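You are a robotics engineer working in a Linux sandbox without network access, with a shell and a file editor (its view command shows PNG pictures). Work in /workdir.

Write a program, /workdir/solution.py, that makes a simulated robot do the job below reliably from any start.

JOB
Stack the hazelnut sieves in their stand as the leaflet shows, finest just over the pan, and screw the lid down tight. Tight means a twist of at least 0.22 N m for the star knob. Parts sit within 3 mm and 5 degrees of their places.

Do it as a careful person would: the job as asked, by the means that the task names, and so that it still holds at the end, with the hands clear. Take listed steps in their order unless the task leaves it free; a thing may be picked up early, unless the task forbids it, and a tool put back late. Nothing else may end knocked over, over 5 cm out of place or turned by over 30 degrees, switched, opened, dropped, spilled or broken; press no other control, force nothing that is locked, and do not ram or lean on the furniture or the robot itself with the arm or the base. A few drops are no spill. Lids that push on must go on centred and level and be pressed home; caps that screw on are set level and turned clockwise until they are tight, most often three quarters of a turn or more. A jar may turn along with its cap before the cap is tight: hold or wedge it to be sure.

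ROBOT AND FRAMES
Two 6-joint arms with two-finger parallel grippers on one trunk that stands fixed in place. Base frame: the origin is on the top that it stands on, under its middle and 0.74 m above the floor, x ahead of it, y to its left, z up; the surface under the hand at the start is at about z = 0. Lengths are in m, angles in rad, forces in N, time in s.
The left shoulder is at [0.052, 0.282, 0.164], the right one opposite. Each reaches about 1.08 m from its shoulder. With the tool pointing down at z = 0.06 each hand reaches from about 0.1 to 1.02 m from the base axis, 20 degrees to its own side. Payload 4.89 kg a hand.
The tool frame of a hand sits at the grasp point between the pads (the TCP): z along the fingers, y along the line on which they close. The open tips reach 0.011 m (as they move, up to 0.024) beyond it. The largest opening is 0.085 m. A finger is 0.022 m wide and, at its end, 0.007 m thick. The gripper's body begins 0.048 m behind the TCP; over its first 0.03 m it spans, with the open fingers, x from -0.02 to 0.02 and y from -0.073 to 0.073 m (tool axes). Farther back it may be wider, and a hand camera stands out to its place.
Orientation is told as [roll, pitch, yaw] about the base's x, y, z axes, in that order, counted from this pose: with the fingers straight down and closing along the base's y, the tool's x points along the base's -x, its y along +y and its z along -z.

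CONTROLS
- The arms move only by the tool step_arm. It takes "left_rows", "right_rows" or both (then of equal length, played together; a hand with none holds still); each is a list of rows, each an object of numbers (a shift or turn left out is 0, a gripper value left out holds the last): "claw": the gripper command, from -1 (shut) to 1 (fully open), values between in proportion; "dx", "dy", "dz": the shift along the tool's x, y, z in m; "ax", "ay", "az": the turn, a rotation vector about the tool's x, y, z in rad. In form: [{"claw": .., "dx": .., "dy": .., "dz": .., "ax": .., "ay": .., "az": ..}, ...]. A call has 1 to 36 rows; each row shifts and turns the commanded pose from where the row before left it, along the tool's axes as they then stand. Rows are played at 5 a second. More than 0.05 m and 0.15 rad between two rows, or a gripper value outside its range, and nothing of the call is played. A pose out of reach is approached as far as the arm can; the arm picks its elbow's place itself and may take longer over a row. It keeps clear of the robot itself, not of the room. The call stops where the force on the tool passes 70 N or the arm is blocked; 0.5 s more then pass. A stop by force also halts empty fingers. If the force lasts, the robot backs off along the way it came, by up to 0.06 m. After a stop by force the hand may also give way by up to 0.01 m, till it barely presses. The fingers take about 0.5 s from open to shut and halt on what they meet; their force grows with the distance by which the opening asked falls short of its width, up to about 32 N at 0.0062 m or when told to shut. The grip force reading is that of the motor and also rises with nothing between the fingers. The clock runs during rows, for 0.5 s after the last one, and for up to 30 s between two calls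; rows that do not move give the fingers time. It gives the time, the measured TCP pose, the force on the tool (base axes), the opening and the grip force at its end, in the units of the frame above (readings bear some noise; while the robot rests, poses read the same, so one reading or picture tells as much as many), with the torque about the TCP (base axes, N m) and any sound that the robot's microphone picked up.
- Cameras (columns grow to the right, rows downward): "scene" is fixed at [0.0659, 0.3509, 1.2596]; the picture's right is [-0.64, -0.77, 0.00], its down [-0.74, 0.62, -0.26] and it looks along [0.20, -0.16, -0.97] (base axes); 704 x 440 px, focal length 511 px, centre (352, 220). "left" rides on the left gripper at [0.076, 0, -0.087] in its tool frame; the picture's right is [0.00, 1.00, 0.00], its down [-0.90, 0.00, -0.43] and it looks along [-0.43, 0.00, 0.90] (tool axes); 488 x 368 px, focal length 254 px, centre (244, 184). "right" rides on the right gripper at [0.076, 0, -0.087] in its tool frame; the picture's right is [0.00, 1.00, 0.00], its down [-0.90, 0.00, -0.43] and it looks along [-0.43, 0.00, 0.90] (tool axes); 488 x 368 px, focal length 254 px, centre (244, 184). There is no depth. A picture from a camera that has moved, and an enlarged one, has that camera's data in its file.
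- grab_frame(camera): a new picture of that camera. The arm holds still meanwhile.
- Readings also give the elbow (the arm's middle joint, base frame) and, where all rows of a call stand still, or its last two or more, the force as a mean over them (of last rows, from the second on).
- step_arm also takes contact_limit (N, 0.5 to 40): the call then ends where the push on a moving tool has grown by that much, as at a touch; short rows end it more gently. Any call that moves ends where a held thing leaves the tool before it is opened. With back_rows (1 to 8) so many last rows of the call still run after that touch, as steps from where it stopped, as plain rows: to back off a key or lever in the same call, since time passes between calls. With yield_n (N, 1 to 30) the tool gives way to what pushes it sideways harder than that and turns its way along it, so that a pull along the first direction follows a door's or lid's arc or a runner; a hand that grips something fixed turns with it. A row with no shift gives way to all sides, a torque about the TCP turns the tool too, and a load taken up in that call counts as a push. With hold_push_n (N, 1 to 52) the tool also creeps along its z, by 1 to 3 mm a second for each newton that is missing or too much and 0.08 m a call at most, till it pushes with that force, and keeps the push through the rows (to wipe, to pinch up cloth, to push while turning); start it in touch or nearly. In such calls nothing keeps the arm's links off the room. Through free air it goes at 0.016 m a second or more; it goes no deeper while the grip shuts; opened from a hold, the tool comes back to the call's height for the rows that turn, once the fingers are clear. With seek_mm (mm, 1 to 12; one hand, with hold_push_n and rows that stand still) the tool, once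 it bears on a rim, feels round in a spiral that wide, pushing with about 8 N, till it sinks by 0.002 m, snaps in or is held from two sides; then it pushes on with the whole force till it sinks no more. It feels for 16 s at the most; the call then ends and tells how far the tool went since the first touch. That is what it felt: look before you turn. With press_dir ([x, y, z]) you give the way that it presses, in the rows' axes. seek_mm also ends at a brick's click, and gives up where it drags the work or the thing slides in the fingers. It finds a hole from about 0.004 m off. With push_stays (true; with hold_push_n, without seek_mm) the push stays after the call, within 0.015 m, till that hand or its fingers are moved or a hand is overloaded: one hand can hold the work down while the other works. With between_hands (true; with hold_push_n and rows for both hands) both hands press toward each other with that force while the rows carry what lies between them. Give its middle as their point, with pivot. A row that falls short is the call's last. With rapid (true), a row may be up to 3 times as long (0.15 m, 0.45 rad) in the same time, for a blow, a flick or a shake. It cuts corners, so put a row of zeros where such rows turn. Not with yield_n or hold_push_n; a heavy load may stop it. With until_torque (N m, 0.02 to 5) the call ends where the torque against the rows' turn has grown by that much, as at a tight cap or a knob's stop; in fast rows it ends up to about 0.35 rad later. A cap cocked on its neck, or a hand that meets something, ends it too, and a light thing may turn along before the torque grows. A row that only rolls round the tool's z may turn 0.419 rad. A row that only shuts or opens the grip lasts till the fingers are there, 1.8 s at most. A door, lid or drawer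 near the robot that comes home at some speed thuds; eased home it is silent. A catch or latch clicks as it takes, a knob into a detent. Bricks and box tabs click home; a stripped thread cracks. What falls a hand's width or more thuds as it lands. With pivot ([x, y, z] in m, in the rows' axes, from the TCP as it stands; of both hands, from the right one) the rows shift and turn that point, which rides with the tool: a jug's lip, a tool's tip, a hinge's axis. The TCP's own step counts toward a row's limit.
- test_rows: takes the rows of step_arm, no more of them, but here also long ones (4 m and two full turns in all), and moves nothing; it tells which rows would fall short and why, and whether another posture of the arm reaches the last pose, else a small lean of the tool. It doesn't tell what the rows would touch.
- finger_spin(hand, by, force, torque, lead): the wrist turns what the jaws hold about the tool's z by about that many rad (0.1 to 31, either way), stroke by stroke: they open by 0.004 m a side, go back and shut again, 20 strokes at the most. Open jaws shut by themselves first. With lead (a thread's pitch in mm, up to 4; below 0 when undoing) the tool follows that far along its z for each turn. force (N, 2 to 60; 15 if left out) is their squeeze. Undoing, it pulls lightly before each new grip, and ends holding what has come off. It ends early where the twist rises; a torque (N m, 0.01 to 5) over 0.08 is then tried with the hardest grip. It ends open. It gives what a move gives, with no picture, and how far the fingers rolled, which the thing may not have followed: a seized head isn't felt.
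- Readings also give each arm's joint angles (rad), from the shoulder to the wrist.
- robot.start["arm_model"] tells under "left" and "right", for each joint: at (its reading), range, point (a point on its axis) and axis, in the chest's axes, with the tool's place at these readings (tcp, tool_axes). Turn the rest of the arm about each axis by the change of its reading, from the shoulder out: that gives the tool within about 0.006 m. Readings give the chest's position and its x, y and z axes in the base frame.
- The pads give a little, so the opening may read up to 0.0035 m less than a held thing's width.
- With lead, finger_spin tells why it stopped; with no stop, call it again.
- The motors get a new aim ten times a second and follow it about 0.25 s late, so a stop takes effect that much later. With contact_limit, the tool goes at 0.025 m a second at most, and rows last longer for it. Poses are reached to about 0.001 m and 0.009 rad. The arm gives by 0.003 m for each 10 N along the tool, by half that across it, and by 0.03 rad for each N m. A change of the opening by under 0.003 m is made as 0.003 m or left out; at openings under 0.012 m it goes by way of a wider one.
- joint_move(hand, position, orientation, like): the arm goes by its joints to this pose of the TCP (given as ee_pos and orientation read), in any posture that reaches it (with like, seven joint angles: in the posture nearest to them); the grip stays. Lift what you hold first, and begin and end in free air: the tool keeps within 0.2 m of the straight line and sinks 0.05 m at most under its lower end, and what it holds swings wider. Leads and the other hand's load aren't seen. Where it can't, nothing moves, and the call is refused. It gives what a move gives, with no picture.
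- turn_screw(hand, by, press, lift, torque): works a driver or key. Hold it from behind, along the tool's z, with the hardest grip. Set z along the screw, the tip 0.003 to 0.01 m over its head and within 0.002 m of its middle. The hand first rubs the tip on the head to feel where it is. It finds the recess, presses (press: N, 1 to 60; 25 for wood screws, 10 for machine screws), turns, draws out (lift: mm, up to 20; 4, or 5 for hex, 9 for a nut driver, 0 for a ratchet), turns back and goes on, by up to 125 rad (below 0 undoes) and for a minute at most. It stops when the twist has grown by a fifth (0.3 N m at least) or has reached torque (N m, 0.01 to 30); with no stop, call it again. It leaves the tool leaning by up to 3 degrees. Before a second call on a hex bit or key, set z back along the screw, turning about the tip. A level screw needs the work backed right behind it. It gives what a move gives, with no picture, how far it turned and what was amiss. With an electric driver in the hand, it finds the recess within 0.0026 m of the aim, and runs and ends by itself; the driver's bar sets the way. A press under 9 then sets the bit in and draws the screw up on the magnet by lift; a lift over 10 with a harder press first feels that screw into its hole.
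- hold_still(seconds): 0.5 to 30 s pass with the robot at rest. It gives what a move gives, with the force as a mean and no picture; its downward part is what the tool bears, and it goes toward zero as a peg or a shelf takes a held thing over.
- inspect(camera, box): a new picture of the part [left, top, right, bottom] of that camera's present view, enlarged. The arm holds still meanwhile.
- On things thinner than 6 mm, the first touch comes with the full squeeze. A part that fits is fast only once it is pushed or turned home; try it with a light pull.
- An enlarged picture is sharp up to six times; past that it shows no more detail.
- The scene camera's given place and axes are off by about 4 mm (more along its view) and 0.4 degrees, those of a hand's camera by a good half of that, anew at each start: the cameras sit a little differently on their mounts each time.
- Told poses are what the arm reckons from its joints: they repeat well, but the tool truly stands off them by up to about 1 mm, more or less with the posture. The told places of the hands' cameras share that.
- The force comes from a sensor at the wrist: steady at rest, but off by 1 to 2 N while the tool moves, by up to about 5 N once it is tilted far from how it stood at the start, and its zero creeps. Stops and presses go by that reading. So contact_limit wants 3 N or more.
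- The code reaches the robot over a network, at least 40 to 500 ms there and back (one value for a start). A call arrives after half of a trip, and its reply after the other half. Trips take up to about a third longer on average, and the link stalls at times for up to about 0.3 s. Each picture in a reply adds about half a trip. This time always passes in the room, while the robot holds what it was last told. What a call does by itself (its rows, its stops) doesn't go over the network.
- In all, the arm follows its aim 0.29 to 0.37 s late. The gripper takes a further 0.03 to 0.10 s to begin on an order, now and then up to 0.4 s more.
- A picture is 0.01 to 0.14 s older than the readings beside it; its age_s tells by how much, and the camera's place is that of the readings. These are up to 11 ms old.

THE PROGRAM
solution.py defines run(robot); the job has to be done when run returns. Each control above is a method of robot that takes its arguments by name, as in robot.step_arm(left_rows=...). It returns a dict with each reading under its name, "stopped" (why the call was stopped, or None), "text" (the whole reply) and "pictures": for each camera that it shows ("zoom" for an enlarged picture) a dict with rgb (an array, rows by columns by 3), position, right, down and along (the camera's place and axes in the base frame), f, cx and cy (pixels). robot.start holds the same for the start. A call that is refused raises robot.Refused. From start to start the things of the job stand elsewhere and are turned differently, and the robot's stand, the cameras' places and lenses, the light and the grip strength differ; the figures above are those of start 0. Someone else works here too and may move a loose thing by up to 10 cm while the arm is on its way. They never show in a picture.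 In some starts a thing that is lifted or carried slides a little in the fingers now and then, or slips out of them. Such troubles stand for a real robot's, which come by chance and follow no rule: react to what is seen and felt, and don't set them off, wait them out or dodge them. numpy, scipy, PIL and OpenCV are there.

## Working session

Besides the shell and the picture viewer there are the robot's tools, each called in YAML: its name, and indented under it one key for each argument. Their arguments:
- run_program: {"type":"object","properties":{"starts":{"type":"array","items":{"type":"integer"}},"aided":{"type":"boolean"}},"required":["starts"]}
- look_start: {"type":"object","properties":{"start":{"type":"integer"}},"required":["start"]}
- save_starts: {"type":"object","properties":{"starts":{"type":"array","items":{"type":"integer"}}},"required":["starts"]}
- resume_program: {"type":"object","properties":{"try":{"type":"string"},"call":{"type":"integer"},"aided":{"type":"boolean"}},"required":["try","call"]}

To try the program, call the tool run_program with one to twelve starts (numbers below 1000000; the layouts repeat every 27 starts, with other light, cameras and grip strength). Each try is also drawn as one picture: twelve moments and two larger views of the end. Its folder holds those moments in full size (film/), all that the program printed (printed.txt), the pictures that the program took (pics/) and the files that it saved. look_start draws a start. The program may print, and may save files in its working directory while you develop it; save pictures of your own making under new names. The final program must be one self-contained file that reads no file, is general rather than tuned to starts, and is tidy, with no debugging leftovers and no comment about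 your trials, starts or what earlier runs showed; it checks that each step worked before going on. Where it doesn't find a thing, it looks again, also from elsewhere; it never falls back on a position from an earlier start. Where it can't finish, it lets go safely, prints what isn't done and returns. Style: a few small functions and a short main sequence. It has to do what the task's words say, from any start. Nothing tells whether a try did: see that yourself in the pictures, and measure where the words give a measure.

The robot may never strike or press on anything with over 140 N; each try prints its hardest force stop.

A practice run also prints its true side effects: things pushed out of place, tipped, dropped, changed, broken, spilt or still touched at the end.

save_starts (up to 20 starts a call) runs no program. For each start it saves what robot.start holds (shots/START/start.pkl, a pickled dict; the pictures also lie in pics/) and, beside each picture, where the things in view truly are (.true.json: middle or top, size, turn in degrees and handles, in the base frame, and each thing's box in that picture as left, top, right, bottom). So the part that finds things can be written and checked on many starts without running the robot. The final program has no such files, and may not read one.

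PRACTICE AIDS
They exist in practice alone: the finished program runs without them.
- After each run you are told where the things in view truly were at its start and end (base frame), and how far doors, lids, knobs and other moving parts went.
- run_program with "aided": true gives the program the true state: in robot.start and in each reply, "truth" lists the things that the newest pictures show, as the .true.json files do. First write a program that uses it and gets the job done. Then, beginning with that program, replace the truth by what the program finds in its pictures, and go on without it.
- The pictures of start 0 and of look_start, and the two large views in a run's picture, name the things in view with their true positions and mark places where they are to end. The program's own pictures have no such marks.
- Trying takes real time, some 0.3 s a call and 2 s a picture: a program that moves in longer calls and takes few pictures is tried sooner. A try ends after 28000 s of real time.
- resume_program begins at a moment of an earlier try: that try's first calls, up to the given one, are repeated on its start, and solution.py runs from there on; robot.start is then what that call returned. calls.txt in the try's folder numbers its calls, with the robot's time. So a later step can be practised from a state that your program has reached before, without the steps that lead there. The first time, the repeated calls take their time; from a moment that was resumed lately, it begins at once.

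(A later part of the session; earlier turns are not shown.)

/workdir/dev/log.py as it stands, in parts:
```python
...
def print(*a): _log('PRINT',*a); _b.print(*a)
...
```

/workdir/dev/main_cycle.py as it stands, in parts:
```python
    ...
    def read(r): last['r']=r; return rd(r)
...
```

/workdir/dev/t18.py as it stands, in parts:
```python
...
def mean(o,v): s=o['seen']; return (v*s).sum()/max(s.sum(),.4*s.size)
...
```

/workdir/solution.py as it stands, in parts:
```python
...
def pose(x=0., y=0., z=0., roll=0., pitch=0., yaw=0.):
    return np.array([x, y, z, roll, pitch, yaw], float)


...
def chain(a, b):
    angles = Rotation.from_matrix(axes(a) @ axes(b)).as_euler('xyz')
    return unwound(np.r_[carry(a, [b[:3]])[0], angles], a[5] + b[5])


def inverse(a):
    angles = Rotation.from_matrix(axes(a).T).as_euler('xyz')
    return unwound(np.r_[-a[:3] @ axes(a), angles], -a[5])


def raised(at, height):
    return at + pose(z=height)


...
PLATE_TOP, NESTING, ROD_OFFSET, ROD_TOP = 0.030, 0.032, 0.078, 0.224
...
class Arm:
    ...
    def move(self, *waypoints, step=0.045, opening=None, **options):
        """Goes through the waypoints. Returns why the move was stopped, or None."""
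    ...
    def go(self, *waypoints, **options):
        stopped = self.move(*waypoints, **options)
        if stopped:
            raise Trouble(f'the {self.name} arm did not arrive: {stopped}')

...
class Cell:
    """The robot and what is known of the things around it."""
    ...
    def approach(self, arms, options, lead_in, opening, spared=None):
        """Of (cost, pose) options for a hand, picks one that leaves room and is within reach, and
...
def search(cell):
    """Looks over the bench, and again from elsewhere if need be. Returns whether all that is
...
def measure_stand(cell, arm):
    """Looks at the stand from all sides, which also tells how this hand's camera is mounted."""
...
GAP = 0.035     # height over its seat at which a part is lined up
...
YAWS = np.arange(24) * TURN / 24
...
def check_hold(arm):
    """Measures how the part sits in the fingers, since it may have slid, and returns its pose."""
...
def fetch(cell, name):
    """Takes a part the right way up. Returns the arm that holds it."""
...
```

```bash
cd /workdir; cat src/*.py > solution.py; for d in runs/042_*; do echo == $d; head -1 $d/log.txt | cut -c1-60; grep -c '^C' $d/log.txt; tail -n 3 $d/log.txt | cut -c1-900; cat $d/printed.txt | head -5; done
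```

```text
== runs/042_start27
N 3 lean 0.01 [[0.38, 0.07, 0.05, -22.0, 0.0], [0.38, 0.07, 
90
C 87 ('touch',(0.001,3)) z -0.2 stop 1 hops 0 0 0 0 op 2.5 2.5 err [-0.2, 0.6] yaw 67.0 
C 88 ('touch',(0.0005,2)) z -0.2 stop 1 hops 0 0 0 0 op 2.9 2.9 err [0.8, 0.8] yaw 67.0 
C 89 ('drop',0.002) z 1.9 stop 0 hops 0 0 0 1 op 3.2 3.2 err [0.3, -0.1] yaw 67.0 
== runs/042_start28
N 5 lean 0.01 [[0.38, -0.031, 0.05, -140.0, 0.0], [0.379, -0
61
C 58 ('drop',0.002) z 2.8 stop 0 hops 0 0 0 0 op 2.8 2.8 err [-0.4, -0.3] yaw 34.0 
C 59 ('touch',(0.001,3)) z 0.3 stop 1 hops 0 0 0 0 op 2.4 2.8 err [0.5, -0.6] yaw 20.0 
C 60 ('drop',0.002) z 10.6 stop 1 hops 10 0 7 7 op 2.8 2.8 err [0.1, 0.8] yaw 36.0 BAD [[0.386, -0.016, 0.057, -138.0, 7.0], [0.384, -0.02, 0.089, 17.0, 7.0], [0.382, -0.024, 0.121, -9.0, 7.0], [0.379, -0.03, 0.157, -48.0, 3.0], [0.379, -0.03, 0.193, 36.0, 0.0]] [[0.386, -0.016, 0.057, -138.0, 7.0], [0.384, -0.02, 0.089, 17.0, 7.0], [0.382, -0.024, 0.121, -9.0, 7.0], [0.379, -0.03, 0.157, -48.0, 3.0], [0.379, -0.03, 0.191, 36.0, 1.0]] [[0.384, -0.022, 0.056, -137.0, 7.0], [0.382, -0.025, 0.088, 24.0, 7.0], [0.38, -0.029, 0.12, -3.0, 7.0], [0.378, -0.033, 0.152, -44.0, 7.0], [0.377, -0.037, 0.183, 36.0, 7.0]]
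== runs/042_start29
N 3 lean 0.02 [[0.329, -0.03, 0.05, 45.0, 0.0], [0.329, -0.0
7
C 4 ('drop',0.005) z 5.0 stop 0 hops 0 0 0 1 op 2.5 2.5 err [0.4, -0.6] yaw -121.0 
C 5 ('drop',0.005) z 6.6 stop 1 hops 0 0 0 0 op 2.9 2.9 err [-0.4, 0.3] yaw -134.0 
C 6 ('touch',(0.0005,2)) z -0.6 stop 1 hops 0 0 27 27 op 2.9 2.5 err [-0.7, -0.6] yaw -105.0 BAD [[0.33, -0.03, 0.05, 45.0, 0.0], [0.329, -0.029, 0.082, -165.0, 0.0], [0.328, -0.031, 0.128, -129.0, 1.0]] [[0.329, -0.03, 0.05, 45.0, 0.0], [0.329, -0.03, 0.082, -165.0, 0.0], [0.328, -0.03, 0.115, -129.0, 1.0]] [[0.478, -0.08, 0.02, 27.0, 0.0], [0.478, -0.08, 0.052, 168.0, 0.0], [0.346, -0.031, 0.058, -105.0, 8.0]]
== runs/042_start30
N 1 lean 0.01 [[0.38, -0.13, 0.05, 99.0, 0.0]]
1
N 1 lean 0.01 [[0.38, -0.13, 0.05, 99.0, 0.0]]
C 0 ('drop',0.002) z 5.9 stop 1 hops 0 0 0 8 op 4.8 4.8 err [-1.0, -0.5] yaw 91.0 BAD [[0.379, -0.131, 0.063, 99.0, 0.0]] [[0.379, -0.131, 0.056, 99.0, 0.0]] [[0.381, -0.123, 0.044, 91.0, 2.0]]
== runs/042_start31
N 1 lean 0.00 [[0.38, 0.17, 0.05, -58.0, 0.0]]
1
N 1 lean 0.00 [[0.38, 0.17, 0.05, -58.0, 0.0]]
C 0 ('touch',(0.0005,2)) z 2.6 stop 1 hops 0 0 0 16 op 4.8 4.8 err [0.4, 0.3] yaw -78.0 BAD [[0.38, 0.17, 0.063, -62.0, 0.0]] [[0.38, 0.17, 0.053, -62.0, 0.0]] [[0.38, 0.162, 0.056, -78.0, 7.0]]
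== runs/042_start32
N 5 lean 0.01 [[0.38, 0.12, 0.05, 65.0, 0.0], [0.38, 0.12, 0
89
C 86 ('drop',0.002) z 1.9 stop 0 hops 0 0 0 1 op 4.1 4.1 err [-0.2, 0.2] yaw -67.0 
C 87 ('drop',0.005) z 5.4 stop 0 hops 0 0 0 0 op 4.1 4.1 err [-0.1, 0.3] yaw -70.0 
C 88 ('drop',0.005) z 8.0 stop 1 hops 33 0 0 1 op 2.9 2.3 err [-0.4, -1.0] yaw -82.0 BAD [[0.379, 0.12, 0.05, 74.0, 0.0], [0.379, 0.12, 0.082, -105.0, 0.0], [0.383, 0.121, 0.118, 139.0, 12.0], [0.381, 0.12, 0.154, 94.0, 3.0], [0.379, 0.118, 0.193, -81.0, 1.0]] [[0.379, 0.12, 0.05, 74.0, 0.0], [0.379, 0.12, 0.082, -105.0, 0.0], [0.383, 0.121, 0.118, 139.0, 13.0], [0.38, 0.12, 0.154, 94.0, 3.0], [0.379, 0.119, 0.189, -81.0, 1.0]] [[0.379, 0.12, 0.05, 74.0, 0.0], [0.379, 0.12, 0.082, -105.0, 0.0], [0.383, 0.121, 0.118, 139.0, 13.0], [0.38, 0.12, 0.154, 94.0, 3.0], [0.378, 0.118, 0.186, -82.0, 3.0]]
== runs/042_start33
N 4 lean 0.01 [[0.38, 0.02, 0.05, 81.0, 0.0], [0.38, 0.02, 0
90
C 87 ('drop',0.005) z 5.3 stop 0 hops 0 0 0 0 op 2.3 2.3 err [0.1, 0.1] yaw 85.0 
C 88 ('touch',(0.0005,2)) z 3.1 stop 1 hops 0 0 0 0 op 2.3 2.6 err [1.1, -0.5] yaw 91.0 
C 89 ('touch',(0.0005,2)) z 0.6 stop 1 hops 0 0 0 0 op 2.6 2.3 err [0.5, 0.1] yaw 85.0 
== runs/042_start34
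N 1 lean 0.00 [[0.38, -0.031, 0.05, -95.0, 0.0]]
2
N 1 lean 0.00 [[0.38, -0.031, 0.05, -95.0, 0.0]]
C 0 ('drop',0.005) z 5.2 stop 0 hops 0 0 0 0 op 3.6 3.6 err [-0.1, -0.7] yaw -99.0 
C 1 ('touch',(0.0005,2)) z 7.7 stop 1 hops 0 0 0 28 op 3.6 3.6 err [0.1, -0.9] yaw -73.0 BAD [[0.379, -0.032, 0.062, -101.0, 0.0]] [[0.379, -0.032, 0.057, -101.0, 0.0]] [[0.376, -0.026, 0.056, -73.0, 6.0]]
== runs/042_start35
N 3 lean 0.01 [[0.38, -0.03, 0.05, 78.0, 0.0], [0.379, -0.03
27
C 24 ('drop',0.005) z 4.4 stop 0 hops 0 1 0 0 op 2.8 2.8 err [0.5, -1.5] yaw -143.0 
C 25 ('drop',0.002) z 3.0 stop 0 hops 0 0 0 0 op 2.8 2.8 err [1.0, -0.2] yaw -154.0 
C 26 ('drop',0.005) z 4.9 stop 0 hops 5 0 1 1 op 2.8 2.8 err [0.7, -0.3] yaw -154.0 BAD [[0.379, -0.03, 0.05, 77.0, 0.0], [0.379, -0.03, 0.082, 157.0, 0.0], [0.38, -0.031, 0.13, -153.0, 1.0]] [[0.379, -0.03, 0.05, 77.0, 0.0], [0.379, -0.03, 0.082, 157.0, 0.0], [0.38, -0.031, 0.122, -153.0, 1.0]] [[0.378, -0.03, 0.054, 77.0, 4.0], [0.381, -0.03, 0.086, 158.0, 4.0], [0.388, -0.028, 0.122, -154.0, 9.0]]
== runs/042_start36
N 4 lean 0.00 [[0.38, 0.019, 0.05, -62.0, 0.0], [0.38, 0.019
23
C 20 ('drop',0.002) z 2.6 stop 0 hops 0 1 0 0 op 2.8 2.8 err [0.7, -0.0] yaw 94.0 
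C 21 ('touch',(0.001,3)) z 0.3 stop 1 hops 0 0 0 0 op 2.8 2.8 err [-0.2, 0.1] yaw 102.0 
C 22 ('drop',0.005) z 5.5 stop 0 hops 0 0 5 8 op 2.8 2.8 err [0.8, -0.3] yaw 100.0 BAD [[0.38, 0.019, 0.05, -62.0, 0.0], [0.379, 0.019, 0.082, 27.0, 0.0], [0.379, 0.019, 0.114, -45.0, 0.0], [0.38, 0.019, 0.158, 108.0, 0.0]] [[0.38, 0.019, 0.05, -62.0, 0.0], [0.379, 0.019, 0.082, 27.0, 0.0], [0.379, 0.019, 0.114, -45.0, 0.0], [0.38, 0.018, 0.151, 108.0, 1.0]] [[0.406, 0.038, 0.058, -57.0, 0.0], [0.413, 0.042, 0.097, 23.0, 36.0], [0.397, 0.027, 0.129, -40.0, 66.0], [0.267, 0.043, 0.039, 100.0, 21.0]]
Trouble with the pan: the right arm did not arrive: stopped in row 11 (right hand): the force on the tool changed by as much as was asked; the commanded pose now lies on the row's line, as far along as the tool got.
== runs/042_start37
N 1 lean 0.01 [[0.33, 0.07, 0.05, -10.0, 0.0]]
1
N 1 lean 0.01 [[0.33, 0.07, 0.05, -10.0, 0.0]]
C 0 ('drop',0.002) z 1.8 stop 0 hops 0 0 0 22 op 4.7 4.7 err [0.0, -0.1] yaw 23.0 BAD [[0.331, 0.071, 0.064, 1.0, 1.0]] [[0.33, 0.07, 0.053, 1.0, 1.0]] [[0.328, 0.072, 0.055, 23.0, 5.0]]
== runs/042_start38
N 1 lean 0.01 [[0.38, -0.03, 0.05, -77.0, 0.0]]
2
N 1 lean 0.01 [[0.38, -0.03, 0.05, -77.0, 0.0]]
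C 0 ('drop',0.002) z 2.8 stop 0 hops 0 0 0 0 op 4.8 4.8 err [-0.3, -0.1] yaw -70.0 
C 1 ('drop',0.005) z 5.0 stop 0 hops 0 0 0 4 op 4.8 4.8 err [-0.2, -1.1] yaw -80.0 BAD [[0.38, -0.031, 0.063, -83.0, 0.0]] [[0.379, -0.031, 0.056, -84.0, 0.0]] [[0.389, -0.04, 0.05, -80.0, 3.0]]
```

```bash
cd /workdir; cat dev/t44.py; python3 dev/t44.py 039 | head -120; cat runs/042_start30/log.txt; ls runs/042_start30 runs/042_start30/film
```

```text
import re,glob,sys,numpy as np
num=lambda s:np.array([float(x) for x in re.findall(r'-?\d+\.?\d*(?:e-?\d+)?',s)])
Z=dict(pan=.03,red=.062,yellow=.094,green=.126,blue=.158,lid=.19,knob=.2135)
for d in [g for a in sys.argv[1:] for g in sorted(glob.glob('runs/'+a+'*'))]:
    L=open(d+'/log.txt').read().split('\n'); out=[]; last=None
    for i,l in enumerate(L):
        m=re.search(r'check_hold<put (\w+) q (\S+) \[(.*?)\]',l)
        if not m or not ('hold_push' in L[i-1] or 'contact_limit' in L[i-1]): continue
        v=num(m[3]); n=m[1]; h=v[2]-Z[n]+(.017 if n=='knob' else .06)*np.hypot(v[3],v[4])
        hp=num(re.search(r'-> \[(.*?)\]',L[i-1])[1]); F=num(re.search(r'F \[(.*?)\]',L[i-1])[1])
        out.append(('%s%s '%(n[:2],'(%.1f)'%np.hypot(hp[3],hp[4]) if n=='knob' else '') if last is None else '')+'%.1f'%(h*1000)+('/%.0fN'%F[2] if n=='knob' else '')); last=n
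        if 'in_place' in L[i+1] or 'PRINT' in L[i+1]: last=None; out.append('|')
    print(d[5:],' '.join(out))
039_start120 pa -0.6 | re -0.0 | ye 4.2 9.9 12.2 9.3 12.4 -11.1 -11.0 -10.0 -9.7 -9.6 -10.2 -10.4 -10.7 | ye -10.7 -9.6 -10.6 -9.5 -9.8 -10.2 -9.9 -7.9 | ye -9.9 -9.7 -10.2 -10.9 -10.4 -10.7 -10.2 -10.2 | ye -10.2 -9.8 -10.5 -9.8 -10.0 -9.0 -9.7 -10.0 | ye -11.3 -11.5 -11.2 -11.0 -10.7 -11.2 -9.7 -11.1 | ye -9.4 -9.9 -9.5 -9.8 -7.8 -9.5 -9.6 -9.6 | ye -9.0 -8.5 -10.1 -9.5 -9.2 -9.3 -9.3 -9.1 |
039_start124 pa -0.8 | re -1.6 | ye 0.5 | gr 2.9 | bl -0.1 | li 0.7 | kn(0.0) -0.2/1N |
039_start135 pa 3.8 6.1 -1.4 | re -0.0 | ye -0.4 | gr 0.2 | bl 0.6 | li -0.3 | kn(0.2) 1.0/1N | kn(0.0) 0.5/-0N |
039_start136 pa 4.8 4.5 2.9 7.0 2.0 | pa 0.1 | re -0.0 | ye -0.9 | gr 0.5 | bl -0.4 | li -0.0 | kn(0.0) 1.0/0N | kn(0.0) 0.5/0N |
039_start140 pa 3.6 4.1 -1.2 | re 0.6 | ye 0.7 | gr -0.2 | bl 0.3 | li 0.5 | kn(0.0) 0.2/-0N | kn(0.0) 0.0/1N |
039_start143 pa -0.3 | re -0.2 | ye -1.2 | gr -1.4 | bl 0.0 | li -0.4 | kn(0.0) 0.6/1N | kn(0.0) 0.8/1N |
039_start145 pa 0.1 | re -0.1 | ye -0.1 | gr -0.7 | bl -0.1 | li -0.1 | kn(0.0) -0.1/1N | kn(0.2) 0.2/0N |
039_start146 pa -0.8 | re -0.2 | ye -0.1 | gr 1.0 | bl -0.9 | li -0.2 | kn(0.0) 0.8/0N | kn(0.0) 0.9/1N |
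039_start149 pa -1.0 | re -0.4 | ye 0.8 | gr -0.6 | bl 0.5 | li 0.2 | kn(0.2) -1.8/7N | kn(0.0) -0.5/1N |
039_start150 pa 0.3 | re -0.0 | ye -0.5 | gr 0.1 | bl 0.2 | li -0.0 | kn(0.0) 1.0/0N | kn(0.0) 0.3/1N |
039_start152 pa 0.6 | re -0.1 | ye -0.6 | gr -0.4 | bl -0.9 | li -0.1 | kn(0.0) -0.1/-1N | kn(0.0) -0.4/0N |
039_start87 pa 6.0 5.5 -1.3 | re 0.0 | ye -0.3 | gr -0.4 | bl -0.2 | li -0.3 | kn(0.8) -0.6/3N | kn(0.2) -0.1/2N |
N 1 lean 0.01 [[0.38, -0.13, 0.05, 99.0, 0.0]]
C 0 ('drop',0.002) z 5.9 stop 1 hops 0 0 0 8 op 4.8 4.8 err [-1.0, -0.5] yaw 91.0 BAD [[0.379, -0.131, 0.063, 99.0, 0.0]] [[0.379, -0.131, 0.056, 99.0, 0.0]] [[0.381, -0.123, 0.044, 91.0, 2.0]]
runs/042_start30:
calls.txt
film
film.png
log.txt
pics
printed.txt
solution.py

runs/042_start30/film:
00_0s.png
01_14s.png
02_26s.png
03_46s.png
04_58s.png
05_70s.png
06_86s.png
07_104s.png
08_117s.png
09_139s.png
10_150s.png
11_163s.png
```

```bash
cd /workdir; cat > dev/t45.py <<'E'
import sys,glob,re,collections,numpy as np
T=collections.defaultdict(list)
for d in sorted(glob.glob('runs/%s*'%sys.argv[1])):
    L=open(d+'/log.txt').read().split('\n')
    if not L[0].startswith('N'): continue
    N=int(L[0].split()[1])
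    for l in L[1:]:
        if not l.startswith('C'): continue
        w=l.split(); how=w[2]; z=float(w[4]); st=int(w[6]); h=list(map(int,w[8:12])); op=float(w[13]),float(w[14])
        T[(N==1,how)].append([z,st,*h,*op,'BAD' in l])
for k,v in sorted(T.items()):
    v=np.array(v); print(k,len(v),'z pct',np.percentile(v[:,0],[5,25,50,75,95]).round(1),'stop',v[:,1].mean().round(2),'hop>=2: lift',(v[:,2]>=2).sum(),'lower',(v[:,3]>=2).sum(),'rel-lower',(v[:,4]>=2).sum(),'rel all',(v[:,5]>=3).sum(),'BAD',v[:,-1].sum())
E
python3 dev/t45.py 042; cat runs/042_start33/log.txt | cut -c1-120 | head -95
```

```text
(False, "('drop',0.002)") 101 z pct [1.1 1.7 2.2 2.8 3.9] stop 0.07 hop>=2: lift 2 lower 0 rel-lower 1 rel all 1 BAD 1.0
(False, "('drop',0.005)") 91 z pct [3.7 4.6 5.1 5.6 6.2] stop 0.02 hop>=2: lift 2 lower 0 rel-lower 1 rel all 1 BAD 3.0
(False, "('touch',(0.0005,2))") 102 z pct [-0.6 -0.2  0.2  0.6  5. ] stop 1.0 hop>=2: lift 2 lower 0 rel-lower 1 rel all 1 BAD 1.0
(False, "('touch',(0.001,3))") 93 z pct [-0.5 -0.2  0.   0.3  0.7] stop 0.99 hop>=2: lift 0 lower 0 rel-lower 0 rel all 0 BAD 0.0
(True, "('drop',0.002)") 3 z pct [1.9 2.3 2.8 4.4 5.6] stop 0.33 hop>=2: lift 0 lower 0 rel-lower 0 rel all 2 BAD 2.0
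(True, "('drop',0.005)") 2 z pct [5.  5.  5.1 5.2 5.2] stop 0.0 hop>=2: lift 0 lower 0 rel-lower 0 rel all 1 BAD 1.0
(True, "('touch',(0.0005,2))") 2 z pct [2.9 3.9 5.2 6.4 7.4] stop 1.0 hop>=2: lift 0 lower 0 rel-lower 0 rel all 2 BAD 2.0
N 4 lean 0.01 [[0.38, 0.02, 0.05, 81.0, 0.0], [0.38, 0.02, 0.082, -39.0, 0.0], [0.38, 0.02, 0.114, 55.0, 0.0], [0.381, 0
C 0 ('drop',0.005) z 5.1 stop 0 hops 0 0 0 0 op 3.6 3.6 err [0.9, -0.3] yaw 96.0 
C 1 ('drop',0.005) z 5.9 stop 0 hops 0 0 0 0 op 3.6 3.6 err [0.5, -0.9] yaw 102.0 
C 2 ('touch',(0.001,3)) z 0.2 stop 1 hops 0 0 0 0 op 3.6 3.6 err [-1.6, 0.5] yaw 84.0 
C 3 ('drop',0.002) z 1.4 stop 0 hops 0 1 0 0 op 3.6 3.6 err [-0.5, -0.6] yaw 94.0 
C 4 ('drop',0.002) z 1.3 stop 0 hops 0 0 0 0 op 3.3 3.3 err [-1.0, 1.0] yaw 95.0 
C 5 ('touch',(0.0005,2)) z 0.3 stop 1 hops 0 0 0 0 op 3.3 3.3 err [-0.1, 0.4] yaw 82.0 
C 6 ('touch',(0.001,3)) z 0.6 stop 1 hops 0 0 0 0 op 3.3 3.3 err [0.3, 0.8] yaw 83.0 
C 7 ('drop',0.002) z 2.8 stop 0 hops 0 0 0 0 op 3.6 3.6 err [0.9, 0.0] yaw 92.0 
C 8 ('touch',(0.0005,2)) z -0.3 stop 1 hops 0 0 0 0 op 3.6 3.6 err [-0.9, 0.6] yaw 84.0 
C 9 ('touch',(0.001,3)) z 0.1 stop 1 hops 0 0 0 0 op 3.3 3.3 err [-0.5, -0.7] yaw 98.0 
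C 10 ('touch',(0.001,3)) z 0.3 stop 1 hops 0 0 0 0 op 2.6 2.6 err [-0.2, -0.7] yaw 91.0 
C 11 ('drop',0.002) z 1.6 stop 0 hops 0 0 0 0 op 2.6 2.3 err [0.1, 0.3] yaw 102.0 
C 12 ('touch',(0.001,3)) z -0.8 stop 1 hops 1 0 0 0 op 2.3 2.3 err [0.2, 0.1] yaw 90.0 
C 13 ('drop',0.005) z 5.0 stop 0 hops 0 0 0 0 op 2.6 2.6 err [0.7, -0.7] yaw 87.0 
C 14 ('drop',0.005) z 3.6 stop 0 hops 0 0 0 0 op 2.6 2.3 err [-0.0, 0.0] yaw 91.0 
C 15 ('touch',(0.001,3)) z 0.8 stop 1 hops 0 0 0 0 op 2.6 2.3 err [0.1, -0.0] yaw 87.0 
C 16 ('touch',(0.0005,2)) z -0.7 stop 1 hops 0 0 0 0 op 2.6 2.6 err [0.7, 0.7] yaw 104.0 
C 17 ('drop',0.005) z 4.8 stop 0 hops 0 0 0 0 op 2.6 2.6 err [0.5, -0.4] yaw 98.0 
C 18 ('touch',(0.0005,2)) z 3.6 stop 1 hops 0 0 0 0 op 2.6 2.6 err [0.0, -0.6] yaw 101.0 
C 19 ('drop',0.005) z 3.4 stop 0 hops 0 0 0 0 op 2.3 2.6 err [-0.9, -0.5] yaw 91.0 
C 20 ('touch',(0.001,3)) z 0.4 stop 1 hops 0 1 0 0 op 2.6 2.3 err [-0.4, -0.8] yaw 94.0 
C 21 ('drop',0.002) z 1.7 stop 0 hops 0 0 0 0 op 2.3 2.3 err [0.2, 0.7] yaw 101.0 
C 22 ('touch',(0.0005,2)) z -0.2 stop 1 hops 0 0 0 0 op 2.6 2.6 err [-0.3, -0.9] yaw 91.0 
C 23 ('touch',(0.0005,2)) z 0.1 stop 1 hops 0 0 0 0 op 2.6 2.6 err [-0.1, 0.0] yaw 85.0 
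C 24 ('drop',0.005) z 4.8 stop 0 hops 0 0 1 1 op 2.6 2.3 err [0.7, -0.1] yaw 98.0 
C 25 ('drop',0.005) z 5.7 stop 0 hops 0 0 0 1 op 2.6 2.6 err [-0.8, 0.2] yaw 94.0 
C 26 ('touch',(0.0005,2)) z 0.2 stop 1 hops 0 0 0 0 op 2.6 2.3 err [0.7, 0.2] yaw 99.0 
C 27 ('touch',(0.001,3)) z 0.0 stop 1 hops 0 0 0 0 op 2.6 2.6 err [1.2, 0.3] yaw 95.0 
C 28 ('touch',(0.001,3)) z 0.3 stop 1 hops 0 0 0 0 op 2.6 2.6 err [-0.0, -0.8] yaw 104.0 
C 29 ('drop',0.002) z 1.6 stop 0 hops 0 1 0 0 op 2.6 2.6 err [0.6, 1.2] yaw 98.0 
C 30 ('drop',0.002) z 1.2 stop 0 hops 0 0 0 0 op 3.3 3.3 err [0.1, -0.0] yaw 86.0 
C 31 ('drop',0.005) z 5.3 stop 0 hops 0 0 0 0 op 3.3 3.3 err [0.1, 0.2] yaw 97.0 
C 32 ('touch',(0.0005,2)) z 0.3 stop 1 hops 0 0 0 1 op 3.3 3.3 err [-0.4, 1.4] yaw 102.0 
C 33 ('touch',(0.0005,2)) z -0.2 stop 1 hops 0 0 0 0 op 3.6 3.6 err [0.4, 0.0] yaw 82.0 
C 34 ('drop',0.002) z 1.9 stop 0 hops 0 0 0 0 op 3.6 3.6 err [0.1, -0.3] yaw 83.0 
C 35 ('drop',0.005) z 6.3 stop 0 hops 0 0 0 0 op 3.6 3.6 err [0.3, -0.1] yaw 94.0 
C 36 ('drop',0.005) z 4.7 stop 0 hops 0 0 0 0 op 3.6 3.6 err [0.3, -0.9] yaw 95.0 
C 37 ('drop',0.002) z 2.7 stop 0 hops 0 0 0 0 op 3.3 3.3 err [0.2, 0.4] yaw 85.0 
C 38 ('touch',(0.001,3)) z -0.2 stop 1 hops 0 0 0 0 op 3.3 3.3 err [-0.8, -0.2] yaw 89.0 
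C 39 ('touch',(0.001,3)) z -0.1 stop 1 hops 0 0 0 0 op 3.3 3.3 err [0.1, -0.1] yaw 90.0 
C 40 ('drop',0.002) z 2.8 stop 0 hops 1 0 0 0 op 2.6 2.6 err [-0.3, 0.2] yaw 94.0 
C 41 ('touch',(0.0005,2)) z -0.3 stop 1 hops 0 0 0 0 op 2.6 2.6 err [-0.3, -0.3] yaw 89.0 
C 42 ('drop',0.002) z 2.1 stop 0 hops 0 1 0 1 op 2.6 2.6 err [-0.4, -0.7] yaw 86.0 
C 43 ('touch',(0.0005,2)) z 5.2 stop 1 hops 1 1 0 1 op 2.6 2.3 err [1.4, -0.2] yaw 96.0 
C 44 ('drop',0.005) z 4.4 stop 0 hops 1 0 0 0 op 2.6 2.6 err [0.5, 1.1] yaw 90.0 
C 45 ('drop',0.002) z 2.0 stop 0 hops 0 0 0 0 op 2.6 2.6 err [-0.1, -0.2] yaw 101.0 
C 46 ('touch',(0.0005,2)) z 0.3 stop 1 hops 0 0 0 1 op 2.6 2.6 err [0.2, -1.0] yaw 104.0 
C 47 ('touch',(0.0005,2)) z 0.1 stop 1 hops 0 0 0 0 op 2.6 2.6 err [0.0, 0.8] yaw 92.0 
C 48 ('drop',0.002) z 1.7 stop 0 hops 0 0 0 0 op 2.6 2.6 err [0.8, -0.1] yaw 86.0 
C 49 ('touch',(0.001,3)) z 0.7 stop 1 hops 0 0 0 0 op 2.6 2.6 err [-0.5, -0.3] yaw 96.0 
C 50 ('touch',(0.0005,2)) z -0.3 stop 1 hops 0 0 0 0 op 2.3 2.6 err [0.7, 0.1] yaw 89.0 
C 51 ('drop',0.005) z 4.6 stop 0 hops 0 0 0 0 op 3.3 3.3 err [-0.2, 0.9] yaw 86.0 
C 52 ('touch',(0.0005,2)) z 0.5 stop 1 hops 0 0 0 1 op 3.3 3.3 err [-0.3, 0.0] yaw 104.0 
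C 53 ('drop',0.002) z 2.5 stop 0 hops 0 0 0 0 op 2.6 2.6 err [-0.2, 0.9] yaw 99.0 
C 54 ('drop',0.005) z 3.8 stop 0 hops 0 0 0 1 op 2.6 2.6 err [-0.0, -0.9] yaw 88.0 
C 55 ('drop',0.005) z 5.3 stop 0 hops 0 0 0 0 op 2.6 2.6 err [-0.3, 0.5] yaw 83.0 
C 56 ('touch',(0.001,3)) z -0.4 stop 1 hops 0 0 0 0 op 2.6 2.6 err [0.2, -0.2] yaw 89.0 
C 57 ('drop',0.005) z 4.8 stop 0 hops 0 0 0 0 op 2.6 2.6 err [0.2, -0.3] yaw 97.0 
C 58 ('touch',(0.001,3)) z 0.6 stop 1 hops 0 0 0 0 op 2.6 2.3 err [-0.6, 0.6] yaw 94.0 
C 59 ('touch',(0.001,3)) z 0.4 stop 1 hops 0 0 0 0 op 2.3 2.3 err [0.6, -0.1] yaw 94.0 
C 60 ('touch',(0.001,3)) z 0.6 stop 1 hops 0 0 0 1 op 2.6 2.3 err [-1.0, -0.5] yaw 89.0 
C 61 ('touch',(0.001,3)) z 0.5 stop 1 hops 0 0 0 0 op 2.6 2.6 err [1.1, -0.1] yaw 88.0 
C 62 ('touch',(0.0005,2)) z 5.0 stop 1 hops 0 0 0 0 op 2.6 2.6 err [-0.2, -0.7] yaw 86.0 
C 63 ('touch',(0.0005,2)) z 0.7 stop 1 hops 0 0 0 0 op 2.6 2.3 err [1.1, 0.1] yaw 86.0 
C 64 ('touch',(0.0005,2)) z -0.2 stop 1 hops 0 0 0 0 op 2.6 2.3 err [-0.1, -0.3] yaw 95.0 
C 65 ('drop',0.005) z 6.1 stop 0 hops 0 0 0 0 op 2.6 2.6 err [-0.2, -0.4] yaw 87.0 
C 66 ('drop',0.002) z 2.5 stop 0 hops 0 0 0 0 op 2.6 2.3 err [0.2, 0.1] yaw 88.0 
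C 67 ('drop',0.002) z 2.5 stop 0 hops 0 0 0 0 op 2.6 2.3 err [-0.2, -0.7] yaw 95.0 
C 68 ('touch',(0.001,3)) z -0.5 stop 1 hops 0 0 0 0 op 2.6 2.3 err [1.4, -0.0] yaw 90.0 
C 69 ('drop',0.005) z 5.5 stop 0 hops 0 0 0 0 op 2.3 2.6 err [0.3, 1.4] yaw 87.0 
C 70 ('drop',0.002) z 2.3 stop 0 hops 0 0 0 0 op 2.6 2.6 err [0.8, -0.0] yaw 94.0 
C 71 ('drop',0.005) z 5.6 stop 0 hops 0 0 0 0 op 2.3 2.6 err [0.7, -0.7] yaw 105.0 
C 72 ('touch',(0.001,3)) z 0.3 stop 1 hops 0 0 0 0 op 2.6 2.6 err [0.3, 1.1] yaw 89.0 
C 73 ('drop',0.002) z 5.2 stop 1 hops 0 0 0 0 op 2.3 2.6 err [1.4, -0.8] yaw 104.0 
C 74 ('touch',(0.0005,2)) z -0.4 stop 1 hops 0 0 0 0 op 2.6 2.6 err [0.5, 0.2] yaw 91.0 
C 75 ('touch',(0.0005,2)) z 0.5 stop 1 hops 0 0 0 0 op 3.3 3.3 err [0.1, -0.9] yaw 88.0 
C 76 ('drop',0.005) z 5.5 stop 0 hops 0 0 0 0 op 2.6 2.6 err [-0.7, -0.1] yaw 103.0 
C 77 ('touch',(0.0005,2)) z 0.4 stop 1 hops 0 0 0 0 op 2.6 2.3 err [0.4, 0.1] yaw 102.0 
C 78 ('drop',0.005) z 5.0 stop 0 hops 0 0 0 0 op 2.6 2.3 err [-0.5, 0.0] yaw 89.0 
C 79 ('touch',(0.001,3)) z -0.4 stop 1 hops 0 0 0 0 op 2.6 2.6 err [0.5, -0.4] yaw 86.0 
C 80 ('touch',(0.0005,2)) z 0.4 stop 1 hops 0 0 0 0 op 2.6 2.3 err [0.3, -1.3] yaw 95.0 
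C 81 ('drop',0.005) z 5.3 stop 0 hops 0 0 0 0 op 2.6 2.6 err [-0.3, -0.6] yaw 89.0 
C 82 ('drop',0.002) z 2.7 stop 0 hops 0 0 0 0 op 2.6 2.6 err [2.0, 0.6] yaw 103.0 
C 83 ('drop',0.002) z 1.6 stop 0 hops 0 0 0 0 op 2.6 2.6 err [0.5, -0.6] yaw 98.0 
C 84 ('touch',(0.001,3)) z -0.2 stop 1 hops 0 0 0 0 op 2.6 2.6 err [0.7, 0.8] yaw 104.0 
C 85 ('touch',(0.0005,2)) z -0.4 stop 1 hops 0 0 0 0 op 3.3 3.3 err [-0.1, -0.1] yaw 89.0 
C 86 ('drop',0.002) z 2.6 stop 0 hops 0 0 0 0 op 2.6 2.6 err [-0.6, -0.4] yaw 99.0 
C 87 ('drop',0.005) z 5.3 stop 0 hops 0 0 0 0 op 2.3 2.3 err [0.1, 0.1] yaw 85.0 
C 88 ('touch',(0.0005,2)) z 3.1 stop 1 hops 0 0 0 0 op 2.3 2.6 err [1.1, -0.5] yaw 91.0 
C 89 ('touch',(0.0005,2)) z 0.6 stop 1 hops 0 0 0 0 op 2.6 2.3 err [0.5, 0.1] yaw 85.0 
```

```bash
cd /workdir; cat > dev/main_pan.py <<'E'
import warnings; warnings.simplefilter('ignore')
_f=open('log.txt','w')
def P(*a): print(*a,file=_f,flush=True)
np.set_printoptions(precision=4,suppress=True,linewidth=200)
def state(r):
    t={x['name'].replace('sieve','').strip():x for x in r['truth']}
    return [*t['pan']['centre'],t['pan']['yaw'],t['pan']['tilt']] if 'pan' in t else [np.nan]*5
def run(robot):
    rng=np.random.default_rng(int(abs(robot.start['pictures']['scene']['position'][0])*1e6))
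    cell=Cell(robot); search(cell)
    for arm in cell.arms: measure_stand(cell,arm)
    arm=fetch(cell,'pan'); seat=chain(arm.stand,pose(z=PLATE_TOP))
    options=[(0.,chain(seat+pose(yaw=yaw),inverse(arm.held))) for yaw in YAWS]
    _,hand=cell.approach([arm],options,lambda hand:raised(hand,.234),.03,cell.stand)
    seat=chain(hand,arm.held); check_hold(arm)
    arm.go(chain(seat+pose(z=GAP),inverse(arm.held))); check_hold(arm)
    last={}; rd=arm.read
    def read(r): last['r']=r; return rd(r)
    arm.read=read
    r=robot.hold_still(seconds=.5)
    P('T',r['truth']); P('S',arm.stand.tolist(),seat.tolist(),arm.held.tolist())
    def hand(psi,err,up): return chain(seat+pose(z=up,yaw=psi)+err,inverse(arm.held))
    for i in range(CYCLES):
        psi=rng.uniform(-.3,.3); err=pose(*rng.normal(0,SIG,2))
        arm.move(hand(psi,err,.013),step=.005); b=state(last['r']); p0=chain(arm.pose,arm.held)
        st=arm.move(hand(psi,err,-.004),step=.001,contact_limit=3)
        r=last['r']; p=chain(arm.pose,arm.held)
        P('C',i,'%.3f'%psi,*np.round((p-seat)[:3]*1000,2),int(bool(st))+int('passed' in (st or '')),*np.round(r[arm.name+'_contact_force'],1),'%.1f'%(arm.opening*1000),*b,*state(r),'%.4f'%p0[2])
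        arm.move(hand(psi,err,.013),step=.005)
        if not abs(b[2]-.02-p0[2])<.0018 or b[4]>1: 
            arm.go(hand(0,pose(),GAP)); arm.gripped=arm.held; check_hold(arm); P('refit',arm.held)
E
(cat src/[0-7]*.py; echo "CYCLES=160; SIG=.0013"; cat dev/main_pan.py) > solution.py
```

```text
(no output)
```

run_program:
  starts: [30,31,34,38]
  aided: true

```text
start 30: the program crashed; ended at 104 s after 52 calls; force stops 0; side effects: none; picture: runs/043_start30/film.png
truly, at the start (base frame, m): sieve pan middle [0.417, -0.563, 0.02], turned -7.0 degrees; red sieve middle [0.651, -0.251, 0.02], turned 111.0 degrees; yellow sieve middle [0.242, 0.288, 0.02], turned -94.0 degrees; green sieve middle [0.351, -0.361, 0.02], turned -69.0 degrees; blue sieve middle [0.166, -0.07, 0.02], turned 12.0 degrees; sieve lid middle [0.489, 0.149, 0.019], turned -83.0 degrees; star knob middle [0.21, -0.432, 0.01], turned 55.0 degrees; star knob middle [0.166, -0.53, 0.01], turned -38.0 degrees
truly, at the end (base frame, m): sieve pan middle [0.437, -0.647, 0.02], turned -8.0 degrees; red sieve middle [0.651, -0.251, 0.02], turned 111.0 degrees; yellow sieve middle [0.242, 0.288, 0.02], turned -94.0 degrees; green sieve middle [0.351, -0.361, 0.02], turned -69.0 degrees; blue sieve middle [0.166, -0.07, 0.02], turned 12.0 degrees; sieve lid middle [0.489, 0.149, 0.019], turned -83.0 degrees; star knob middle [0.21, -0.432, 0.01], turned 55.0 degrees; leaflet middle [0.695, 0.199, 0.133], turned -94.0 degrees
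Traceback (most recent call last):
  File "solution.py", line 963, in run
    arm=fetch(cell,'pan'); seat=chain(arm.stand,pose(z=PLATE_TOP))
  File "solution.py", line 854, in fetch
    arm = take(cell, name)
  File "solution.py", line 809, in take
    if apart(at, examine(arm, name, at, pose(0.008, 0.008))) > 0.005:
                 ~~~~~~~^^^^^^^^^^^^^^^^^^^^^^^^^^^^^^^^^^^
  File "solution.py", line 732, in examine
    raise Trouble('it is not where it was')
<run_path>.Trouble: it is not where it was

start 31: the program ran to its end; ended at 1000 s after 544 calls; force stops 0; side effects: sv pan is still touched; picture: runs/043_start31/film.png
truly, at the start (base frame, m): sieve pan middle [0.524, -0.065, 0.02], turned -103.0 degrees; red sieve middle [0.271, -0.292, 0.02], turned 70.0 degrees; yellow sieve middle [0.406, 0.683, 0.02], turned -153.0 degrees; green sieve middle [0.235, -0.048, 0.02], turned -81.0 degrees; blue sieve middle [0.573, 0.119, 0.02], turned 53.0 degrees; sieve lid middle [0.392, 0.41, 0.019], turned 162.0 degrees; star knob middle [0.266, 0.186, 0.01], turned 15.0 degrees; star knob middle [0.441, -0.207, 0.01], turned -50.0 degrees; leaflet middle [0.659, 0.494, 0.133], turned -86.0 degrees
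truly, at the end (base frame, m): sieve pan middle [0.378, 0.173, 0.064], turned -68.0 degrees; red sieve middle [0.271, -0.292, 0.02], turned 70.0 degrees; yellow sieve middle [0.406, 0.683, 0.02], turned -153.0 degrees; green sieve middle [0.235, -0.048, 0.02], turned -81.0 degrees; blue sieve middle [0.573, 0.119, 0.02], turned 53.0 degrees; sieve lid middle [0.392, 0.41, 0.019], turned 162.0 degrees; star knob middle [0.266, 0.186, 0.01], turned 15.0 degrees; star knob middle [0.441, -0.207, 0.01], turned -50.0 degrees; leaflet middle [0.659, 0.494, 0.133], turned -86.0 degrees

start 34: the program ran to its end; ended at 972 s after 544 calls; force stops 0; side effects: sv pan is still touched; picture: runs/043_start34/film.png
truly, at the start (base frame, m): sieve pan middle [0.445, -0.354, 0.02], turned -173.0 degrees; red sieve middle [0.598, -0.039, 0.02], turned -135.0 degrees; yellow sieve middle [0.334, 0.367, 0.02], turned 180.0 degrees; green sieve middle [0.187, -0.233, 0.02], turned 85.0 degrees; blue sieve middle [0.185, 0.0, 0.02], turned -138.0 degrees; sieve lid middle [0.466, 0.181, 0.019], turned -110.0 degrees; star knob middle [0.419, -0.201, 0.01], turned 8.0 degrees; star knob middle [0.326, -0.23, 0.01], turned 98.0 degrees
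truly, at the end (base frame, m): sieve pan middle [0.377, -0.032, 0.064], turned -95.0 degrees; red sieve middle [0.598, -0.039, 0.02], turned -135.0 degrees; yellow sieve middle [0.334, 0.367, 0.02], turned 180.0 degrees; green sieve middle [0.187, -0.233, 0.02], turned 85.0 degrees; blue sieve middle [0.185, 0.0, 0.02], turned -138.0 degrees; sieve lid middle [0.466, 0.181, 0.019], turned -110.0 degrees; star knob middle [0.419, -0.201, 0.01], turned 8.0 degrees; star knob middle [0.326, -0.23, 0.01], turned 98.0 degrees; leaflet middle [0.699, 0.31, 0.133], turned -86.0 degrees

start 38: the program ran to its end; ended at 988 s after 544 calls; force stops 0; side effects: sv pan is still touched; picture: runs/043_start38/film.png
truly, at the start (base frame, m): sieve pan middle [0.508, -0.456, 0.02], turned -154.0 degrees; red sieve middle [0.529, -0.162, 0.02], turned -180.0 degrees; yellow sieve middle [0.296, 0.444, 0.02], turned -149.0 degrees; green sieve middle [0.247, -0.289, 0.02], turned 86.0 degrees; blue sieve middle [0.197, 0.073, 0.02], turned 78.0 degrees; sieve lid middle [0.482, 0.171, 0.019], turned -73.0 degrees; star knob middle [0.372, -0.306, 0.01], turned -91.0 degrees; star knob middle [0.489, -0.327, 0.01], turned -163.0 degrees
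truly, at the end (base frame, m): sieve pan middle [0.383, -0.031, 0.063], turned -74.0 degrees; red sieve middle [0.529, -0.162, 0.02], turned -180.0 degrees; yellow sieve middle [0.296, 0.444, 0.02], turned -149.0 degrees; green sieve middle [0.247, -0.289, 0.02], turned 86.0 degrees; blue sieve middle [0.197, 0.073, 0.02], turned 78.0 degrees; sieve lid middle [0.482, 0.171, 0.019], turned -73.0 degrees; star knob middle [0.372, -0.306, 0.01], turned -91.0 degrees; star knob middle [0.489, -0.327, 0.01], turned -163.0 degrees; leaflet middle [0.688, 0.18, 0.133], turned -92.0 degrees
```

```bash
cd /workdir; head -c 2500 runs/043_start31/log.txt; echo; sed -n 2,30p runs/043_start31/log.txt | cut -c1-220; grep -c refit runs/043*/log.txt; python3 -c "import matplotlib; print(matplotlib.__version__)"
```

```text
T [{'name': 'sieve pan', 'centre': [0.38, 0.17, 0.085], 'size': [0.121, 0.121, 0.04], 'yaw': -58.0, 'tilt': 0, 'foot_top_z': [0.065, 0.106]}, {'name': 'red sieve', 'centre': [0.271, -0.292, 0.02], 'size': [0.121, 0.121, 0.04], 'yaw': 70.0, 'tilt': 0, 'foot_top_z': [0.0, 0.04]}, {'name': 'yellow sieve', 'centre': [0.406, 0.683, 0.02], 'size': [0.121, 0.121, 0.04], 'yaw': -153.0, 'tilt': 0, 'foot_top_z': [0.0, 0.04]}, {'name': 'green sieve', 'centre': [0.235, -0.048, 0.02], 'size': [0.121, 0.121, 0.04], 'yaw': -81.0, 'tilt': 0, 'foot_top_z': [0.0, 0.04]}, {'name': 'blue sieve', 'centre': [0.573, 0.119, 0.02], 'size': [0.121, 0.121, 0.04], 'yaw': 53.0, 'tilt': 0, 'foot_top_z': [0.0, 0.04]}, {'name': 'sieve lid', 'centre': [0.392, 0.41, 0.019], 'size': [0.184, 0.12, 0.038], 'yaw': 162.0, 'tilt': 0, 'foot_top_z': [0.0, 0.038]}, {'name': 'star knob', 'centre': [0.266, 0.186, 0.01], 'size': [0.034, 0.034, 0.02], 'yaw': 15.0, 'tilt': 0, 'foot_top_z': [0.0, 0.02]}, {'name':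 'star knob', 'centre': [0.441, -0.207, 0.01], 'size': [0.034, 0.034, 0.02], 'yaw': -50.0, 'tilt': 0, 'foot_top_z': [0.0, 0.02]}, {'name': 'leaflet', 'centre': [0.659, 0.494, 0.133], 'size': [0.42, 0.193, 0.265], 'yaw': -86.0, 'tilt': 0, 'foot_top_z': [0.0, 0.265]}]
S [0.37942002316330026, 0.16954783402295895, 0.0, 0.0, 0.0, -9.618752284570119e-05] [0.3794200231633003, 0.16954783402295895, 0.029999999999999992, 0.0, 0.0, 0.7853019758746027] [2.390300361770903e-05, -0.058696662946750244, -0.03687763574241047, -0.0015934191075948623, 0.0024485700540186617, -0.5240077255034843]
C 0 -0.049 0.05 0.86 5.12 1 0.5 -0.5 -1.7 4.8 0.379 0.17 0.064 -61.0 0 0.379 0.171 0.056 -61.0 0 0.0433
C 1 0.063 1.61 0.14 -0.34 1 0.3 0.0 0.1 4.8 0.381 0.17 0.063 -54.0 0 0.38 0.17 0.05 -54.0 0 0.0429
C 2 -0.018 -0.05 -0.23 5.61 1 0.7 -0.4 -1.6 4.8 0.379 0.169 0.063 -59.0 1 0.379 0.17 0.056 -58.0 1 0.0426
C 3 -0.140 0.23 0.92 5.72 1 0.6 -0.6 -1.1 4.8 0.379 0.171 0.063 -66.0 0 0.379 0.171 0.056 -66.0 0 0.0430
C 4 0.189 0.41 -0.37 4.84 1 0.8 0.5 -0.9 4.8 0.379 0.169 0.064 -47.0 0 0.379 0.169 0.055 -47.0 0 0.0434
C 5 0.074 -0.9 0.05 6.85 1 0.9 -0.2 -1.8 4.8 0.378 0.17 0.063 -53.0 1 0.378 0.17 0.057 -53.0 1 0.0426
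C 6 -0.145 1.07 -1.36 5.4 1 0.8 0.2 -0.8 4.8 0.38 0.168 0.064 -66.0 0 0.38 0.169 0.056 -66.0 1 0.0436
C 7 -0.012 0.01 0.88 5.71 1 0.7 -0.1 -1.3 4.8 0.378 0.17 0.064 -59.0 1 0.379 0.171 0.056 -59.0 0 0.0432
C 8 0.011 0.2 -1.3 5.94 1 0.4 0.6 -0.8 4.8 0.378 0.168 0.064 -57.0 0 0.379 0.169 0.056 -57.0 0 0.0434
C 9 -0.078 
S [0.37942002316330026, 0.16954783402295895, 0.0, 0.0, 0.0, -9.618752284570119e-05] [0.3794200231633003, 0.16954783402295895, 0.029999999999999992, 0.0, 0.0, 0.7853019758746027] [2.390300361770903e-05, -0.058696662946750
C 0 -0.049 0.05 0.86 5.12 1 0.5 -0.5 -1.7 4.8 0.379 0.17 0.064 -61.0 0 0.379 0.171 0.056 -61.0 0 0.0433
C 1 0.063 1.61 0.14 -0.34 1 0.3 0.0 0.1 4.8 0.381 0.17 0.063 -54.0 0 0.38 0.17 0.05 -54.0 0 0.0429
C 2 -0.018 -0.05 -0.23 5.61 1 0.7 -0.4 -1.6 4.8 0.379 0.169 0.063 -59.0 1 0.379 0.17 0.056 -58.0 1 0.0426
C 3 -0.140 0.23 0.92 5.72 1 0.6 -0.6 -1.1 4.8 0.379 0.171 0.063 -66.0 0 0.379 0.171 0.056 -66.0 0 0.0430
C 4 0.189 0.41 -0.37 4.84 1 0.8 0.5 -0.9 4.8 0.379 0.169 0.064 -47.0 0 0.379 0.169 0.055 -47.0 0 0.0434
C 5 0.074 -0.9 0.05 6.85 1 0.9 -0.2 -1.8 4.8 0.378 0.17 0.063 -53.0 1 0.378 0.17 0.057 -53.0 1 0.0426
C 6 -0.145 1.07 -1.36 5.4 1 0.8 0.2 -0.8 4.8 0.38 0.168 0.064 -66.0 0 0.38 0.169 0.056 -66.0 1 0.0436
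C 7 -0.012 0.01 0.88 5.71 1 0.7 -0.1 -1.3 4.8 0.378 0.17 0.064 -59.0 1 0.379 0.171 0.056 -59.0 0 0.0432
C 8 0.011 0.2 -1.3 5.94 1 0.4 0.6 -0.8 4.8 0.378 0.168 0.064 -57.0 0 0.379 0.169 0.056 -57.0 0 0.0434
C 9 -0.078 -2.07 0.63 7.11 1 0.7 -0.5 1.4 4.8 0.377 0.17 0.063 -62.0 1 0.377 0.17 0.058 -62.0 1 0.0421
C 10 -0.279 0.67 -1.85 5.02 1 1.5 0.8 -0.7 4.8 0.379 0.167 0.063 -74.0 1 0.38 0.168 0.056 -73.0 1 0.0428
C 11 0.147 -1.43 -1.4 7.24 1 1.1 0.0 0.9 4.8 0.377 0.169 0.064 -49.0 1 0.377 0.168 0.058 -49.0 1 0.0433
C 12 0.161 0.03 0.22 5.11 1 1.1 0.2 -1.2 4.8 0.379 0.171 0.063 -49.0 1 0.379 0.17 0.056 -49.0 1 0.0422
C 13 0.242 -2.33 0.76 7.8 1 -0.2 -0.9 2.3 4.8 0.376 0.17 0.063 -44.0 1 0.376 0.17 0.058 -44.0 1 0.0429
C 14 -0.281 0.06 -0.06 5.01 1 1.3 -0.1 -1.0 4.8 0.378 0.17 0.063 -73.0 1 0.379 0.17 0.056 -73.0 1 0.0428
C 15 -0.051 -3.01 -0.07 7.84 1 1.7 -0.2 -1.1 4.8 0.376 0.17 0.063 -61.0 1 0.376 0.17 0.058 -61.0 1 0.0430
C 16 0.190 -0.03 1.79 6.96 1 0.5 -0.1 -0.9 4.8 0.379 0.172 0.063 -47.0 1 0.379 0.171 0.057 -47.0 1 0.0428
C 17 -0.080 -0.81 0.29 6.31 1 0.8 0.6 -1.4 4.8 0.378 0.17 0.063 -62.0 1 0.378 0.17 0.057 -62.0 1 0.0421
C 18 -0.295 0.38 0.21 3.82 1 1.6 0.5 -0.9 4.8 0.379 0.17 0.063 -75.0 1 0.379 0.17 0.055 -74.0 1 0.0431
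C 19 0.266 0.61 0.16 4.48 1 0.7 0.4 -1.2 4.8 0.379 0.169 0.063 -42.0 1 0.379 0.17 0.055 -42.0 1 0.0425
C 20 -0.062 0.11 -1.57 5.93 1 0.4 0.0 -0.9 4.8 0.379 0.168 0.063 -61.0 1 0.379 0.168 0.057 -61.0 1 0.0432
C 21 -0.098 1.32 -2.35 5.53 1 0.3 -0.5 -1.0 4.8 0.38 0.167 0.064 -63.0 1 0.38 0.168 0.056 -63.0 2 0.0429
C 22 -0.092 1.33 1.01 0.43 1 0.2 0.1 -0.9 4.8 0.38 0.17 0.064 -63.0 2 0.38 0.171 0.051 -63.0 1 0.0430
refit [-0.0002 -0.0587 -0.037  -0.0111  0.0192 -0.5241]
C 23 -0.021 0.9 -0.69 2.37 1 1.5 0.6 -1.9 4.8 0.378 0.168 0.064 -59.0 0 0.38 0.169 0.053 -59.0 0 0.0429
C 24 -0.067 -0.71 0.11 6.21 1 1.4 0.2 -1.2 4.8 0.378 0.17 0.064 -61.0 0 0.378 0.17 0.057 -61.0 0 0.0432
C 25 0.207 2.28 0.38 4.55 1 0.1 -0.4 -0.8 4.8 0.382 0.169 0.064 -46.0 0 0.381 0.17 0.055 -46.0 0 0.0435
C 26 -0.098 3.13 2.21 6.75 1 0.7 -0.6 -0.8 4.8 0.382 0.172 0.064 -63.0 0 0.382 0.172 0.057 -63.0 0 0.0432
runs/043_start30/log.txt:0
runs/043_start31/log.txt:1
runs/043_start34/log.txt:1
runs/043_start38/log.txt:1Traceback (most recent call last):
  File "<string>", line 1, in <module>
    import matplotlib; print(matplotlib.__version__)
    ^^^^^^^^^^^^^^^^^
ModuleNotFoundError: No module named 'matplotlib'
```

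```bash
cd /workdir; cat > dev/t46.py <<'E'
import sys,glob,numpy as np,cv2
ims=[]
for d in sorted(glob.glob('runs/%s*'%sys.argv[1])):
    R=np.array([list(map(float,l.split()[1:])) for l in open(d+'/log.txt') if l.startswith('C')])
    if not len(R): continue
    im=np.full((600,600,3),255,np.uint8)
    for k in range(-4,5):
        cv2.line(im,(300+70*k,0),(300+70*k,600),(220,220,220) if k else (0,0,0)); cv2.line(im,(0,300+70*k),(600,300+70*k),(220,220,220) if k else (0,0,0))
    for r in R:
        c=(0,150,0) if r[4]<1.2 else (0,0,220) if r[4]>7 else (200,100,0)
        cv2.putText(im,'%.0f'%max(r[4],0),(int(300+70*r[2])-5,int(300-70*r[3])+5),0,.5,c,2)
    cv2.putText(im,d[5:]+' op %.1f'%R[0,9],(5,20),0,.6,(0,0,0),1); ims.append(im)
    print(d,open(d+'/log.txt').read().split('\n')[1][:60])
cv2.imwrite('dev/o.png',np.hstack(ims))
E
python3 dev/t46.py 043
```

```text
runs/043_start31 S [0.37942002316330026, 0.16954783402295895, 0.0, 0.0, 0.0, 
runs/043_start34 S [0.37897012476279524, -0.029947618085081895, 0.0, 0.0, 0.0
runs/043_start38 S [0.38017537910777033, -0.030619054437717164, 0.0, 0.0, 0.0
```

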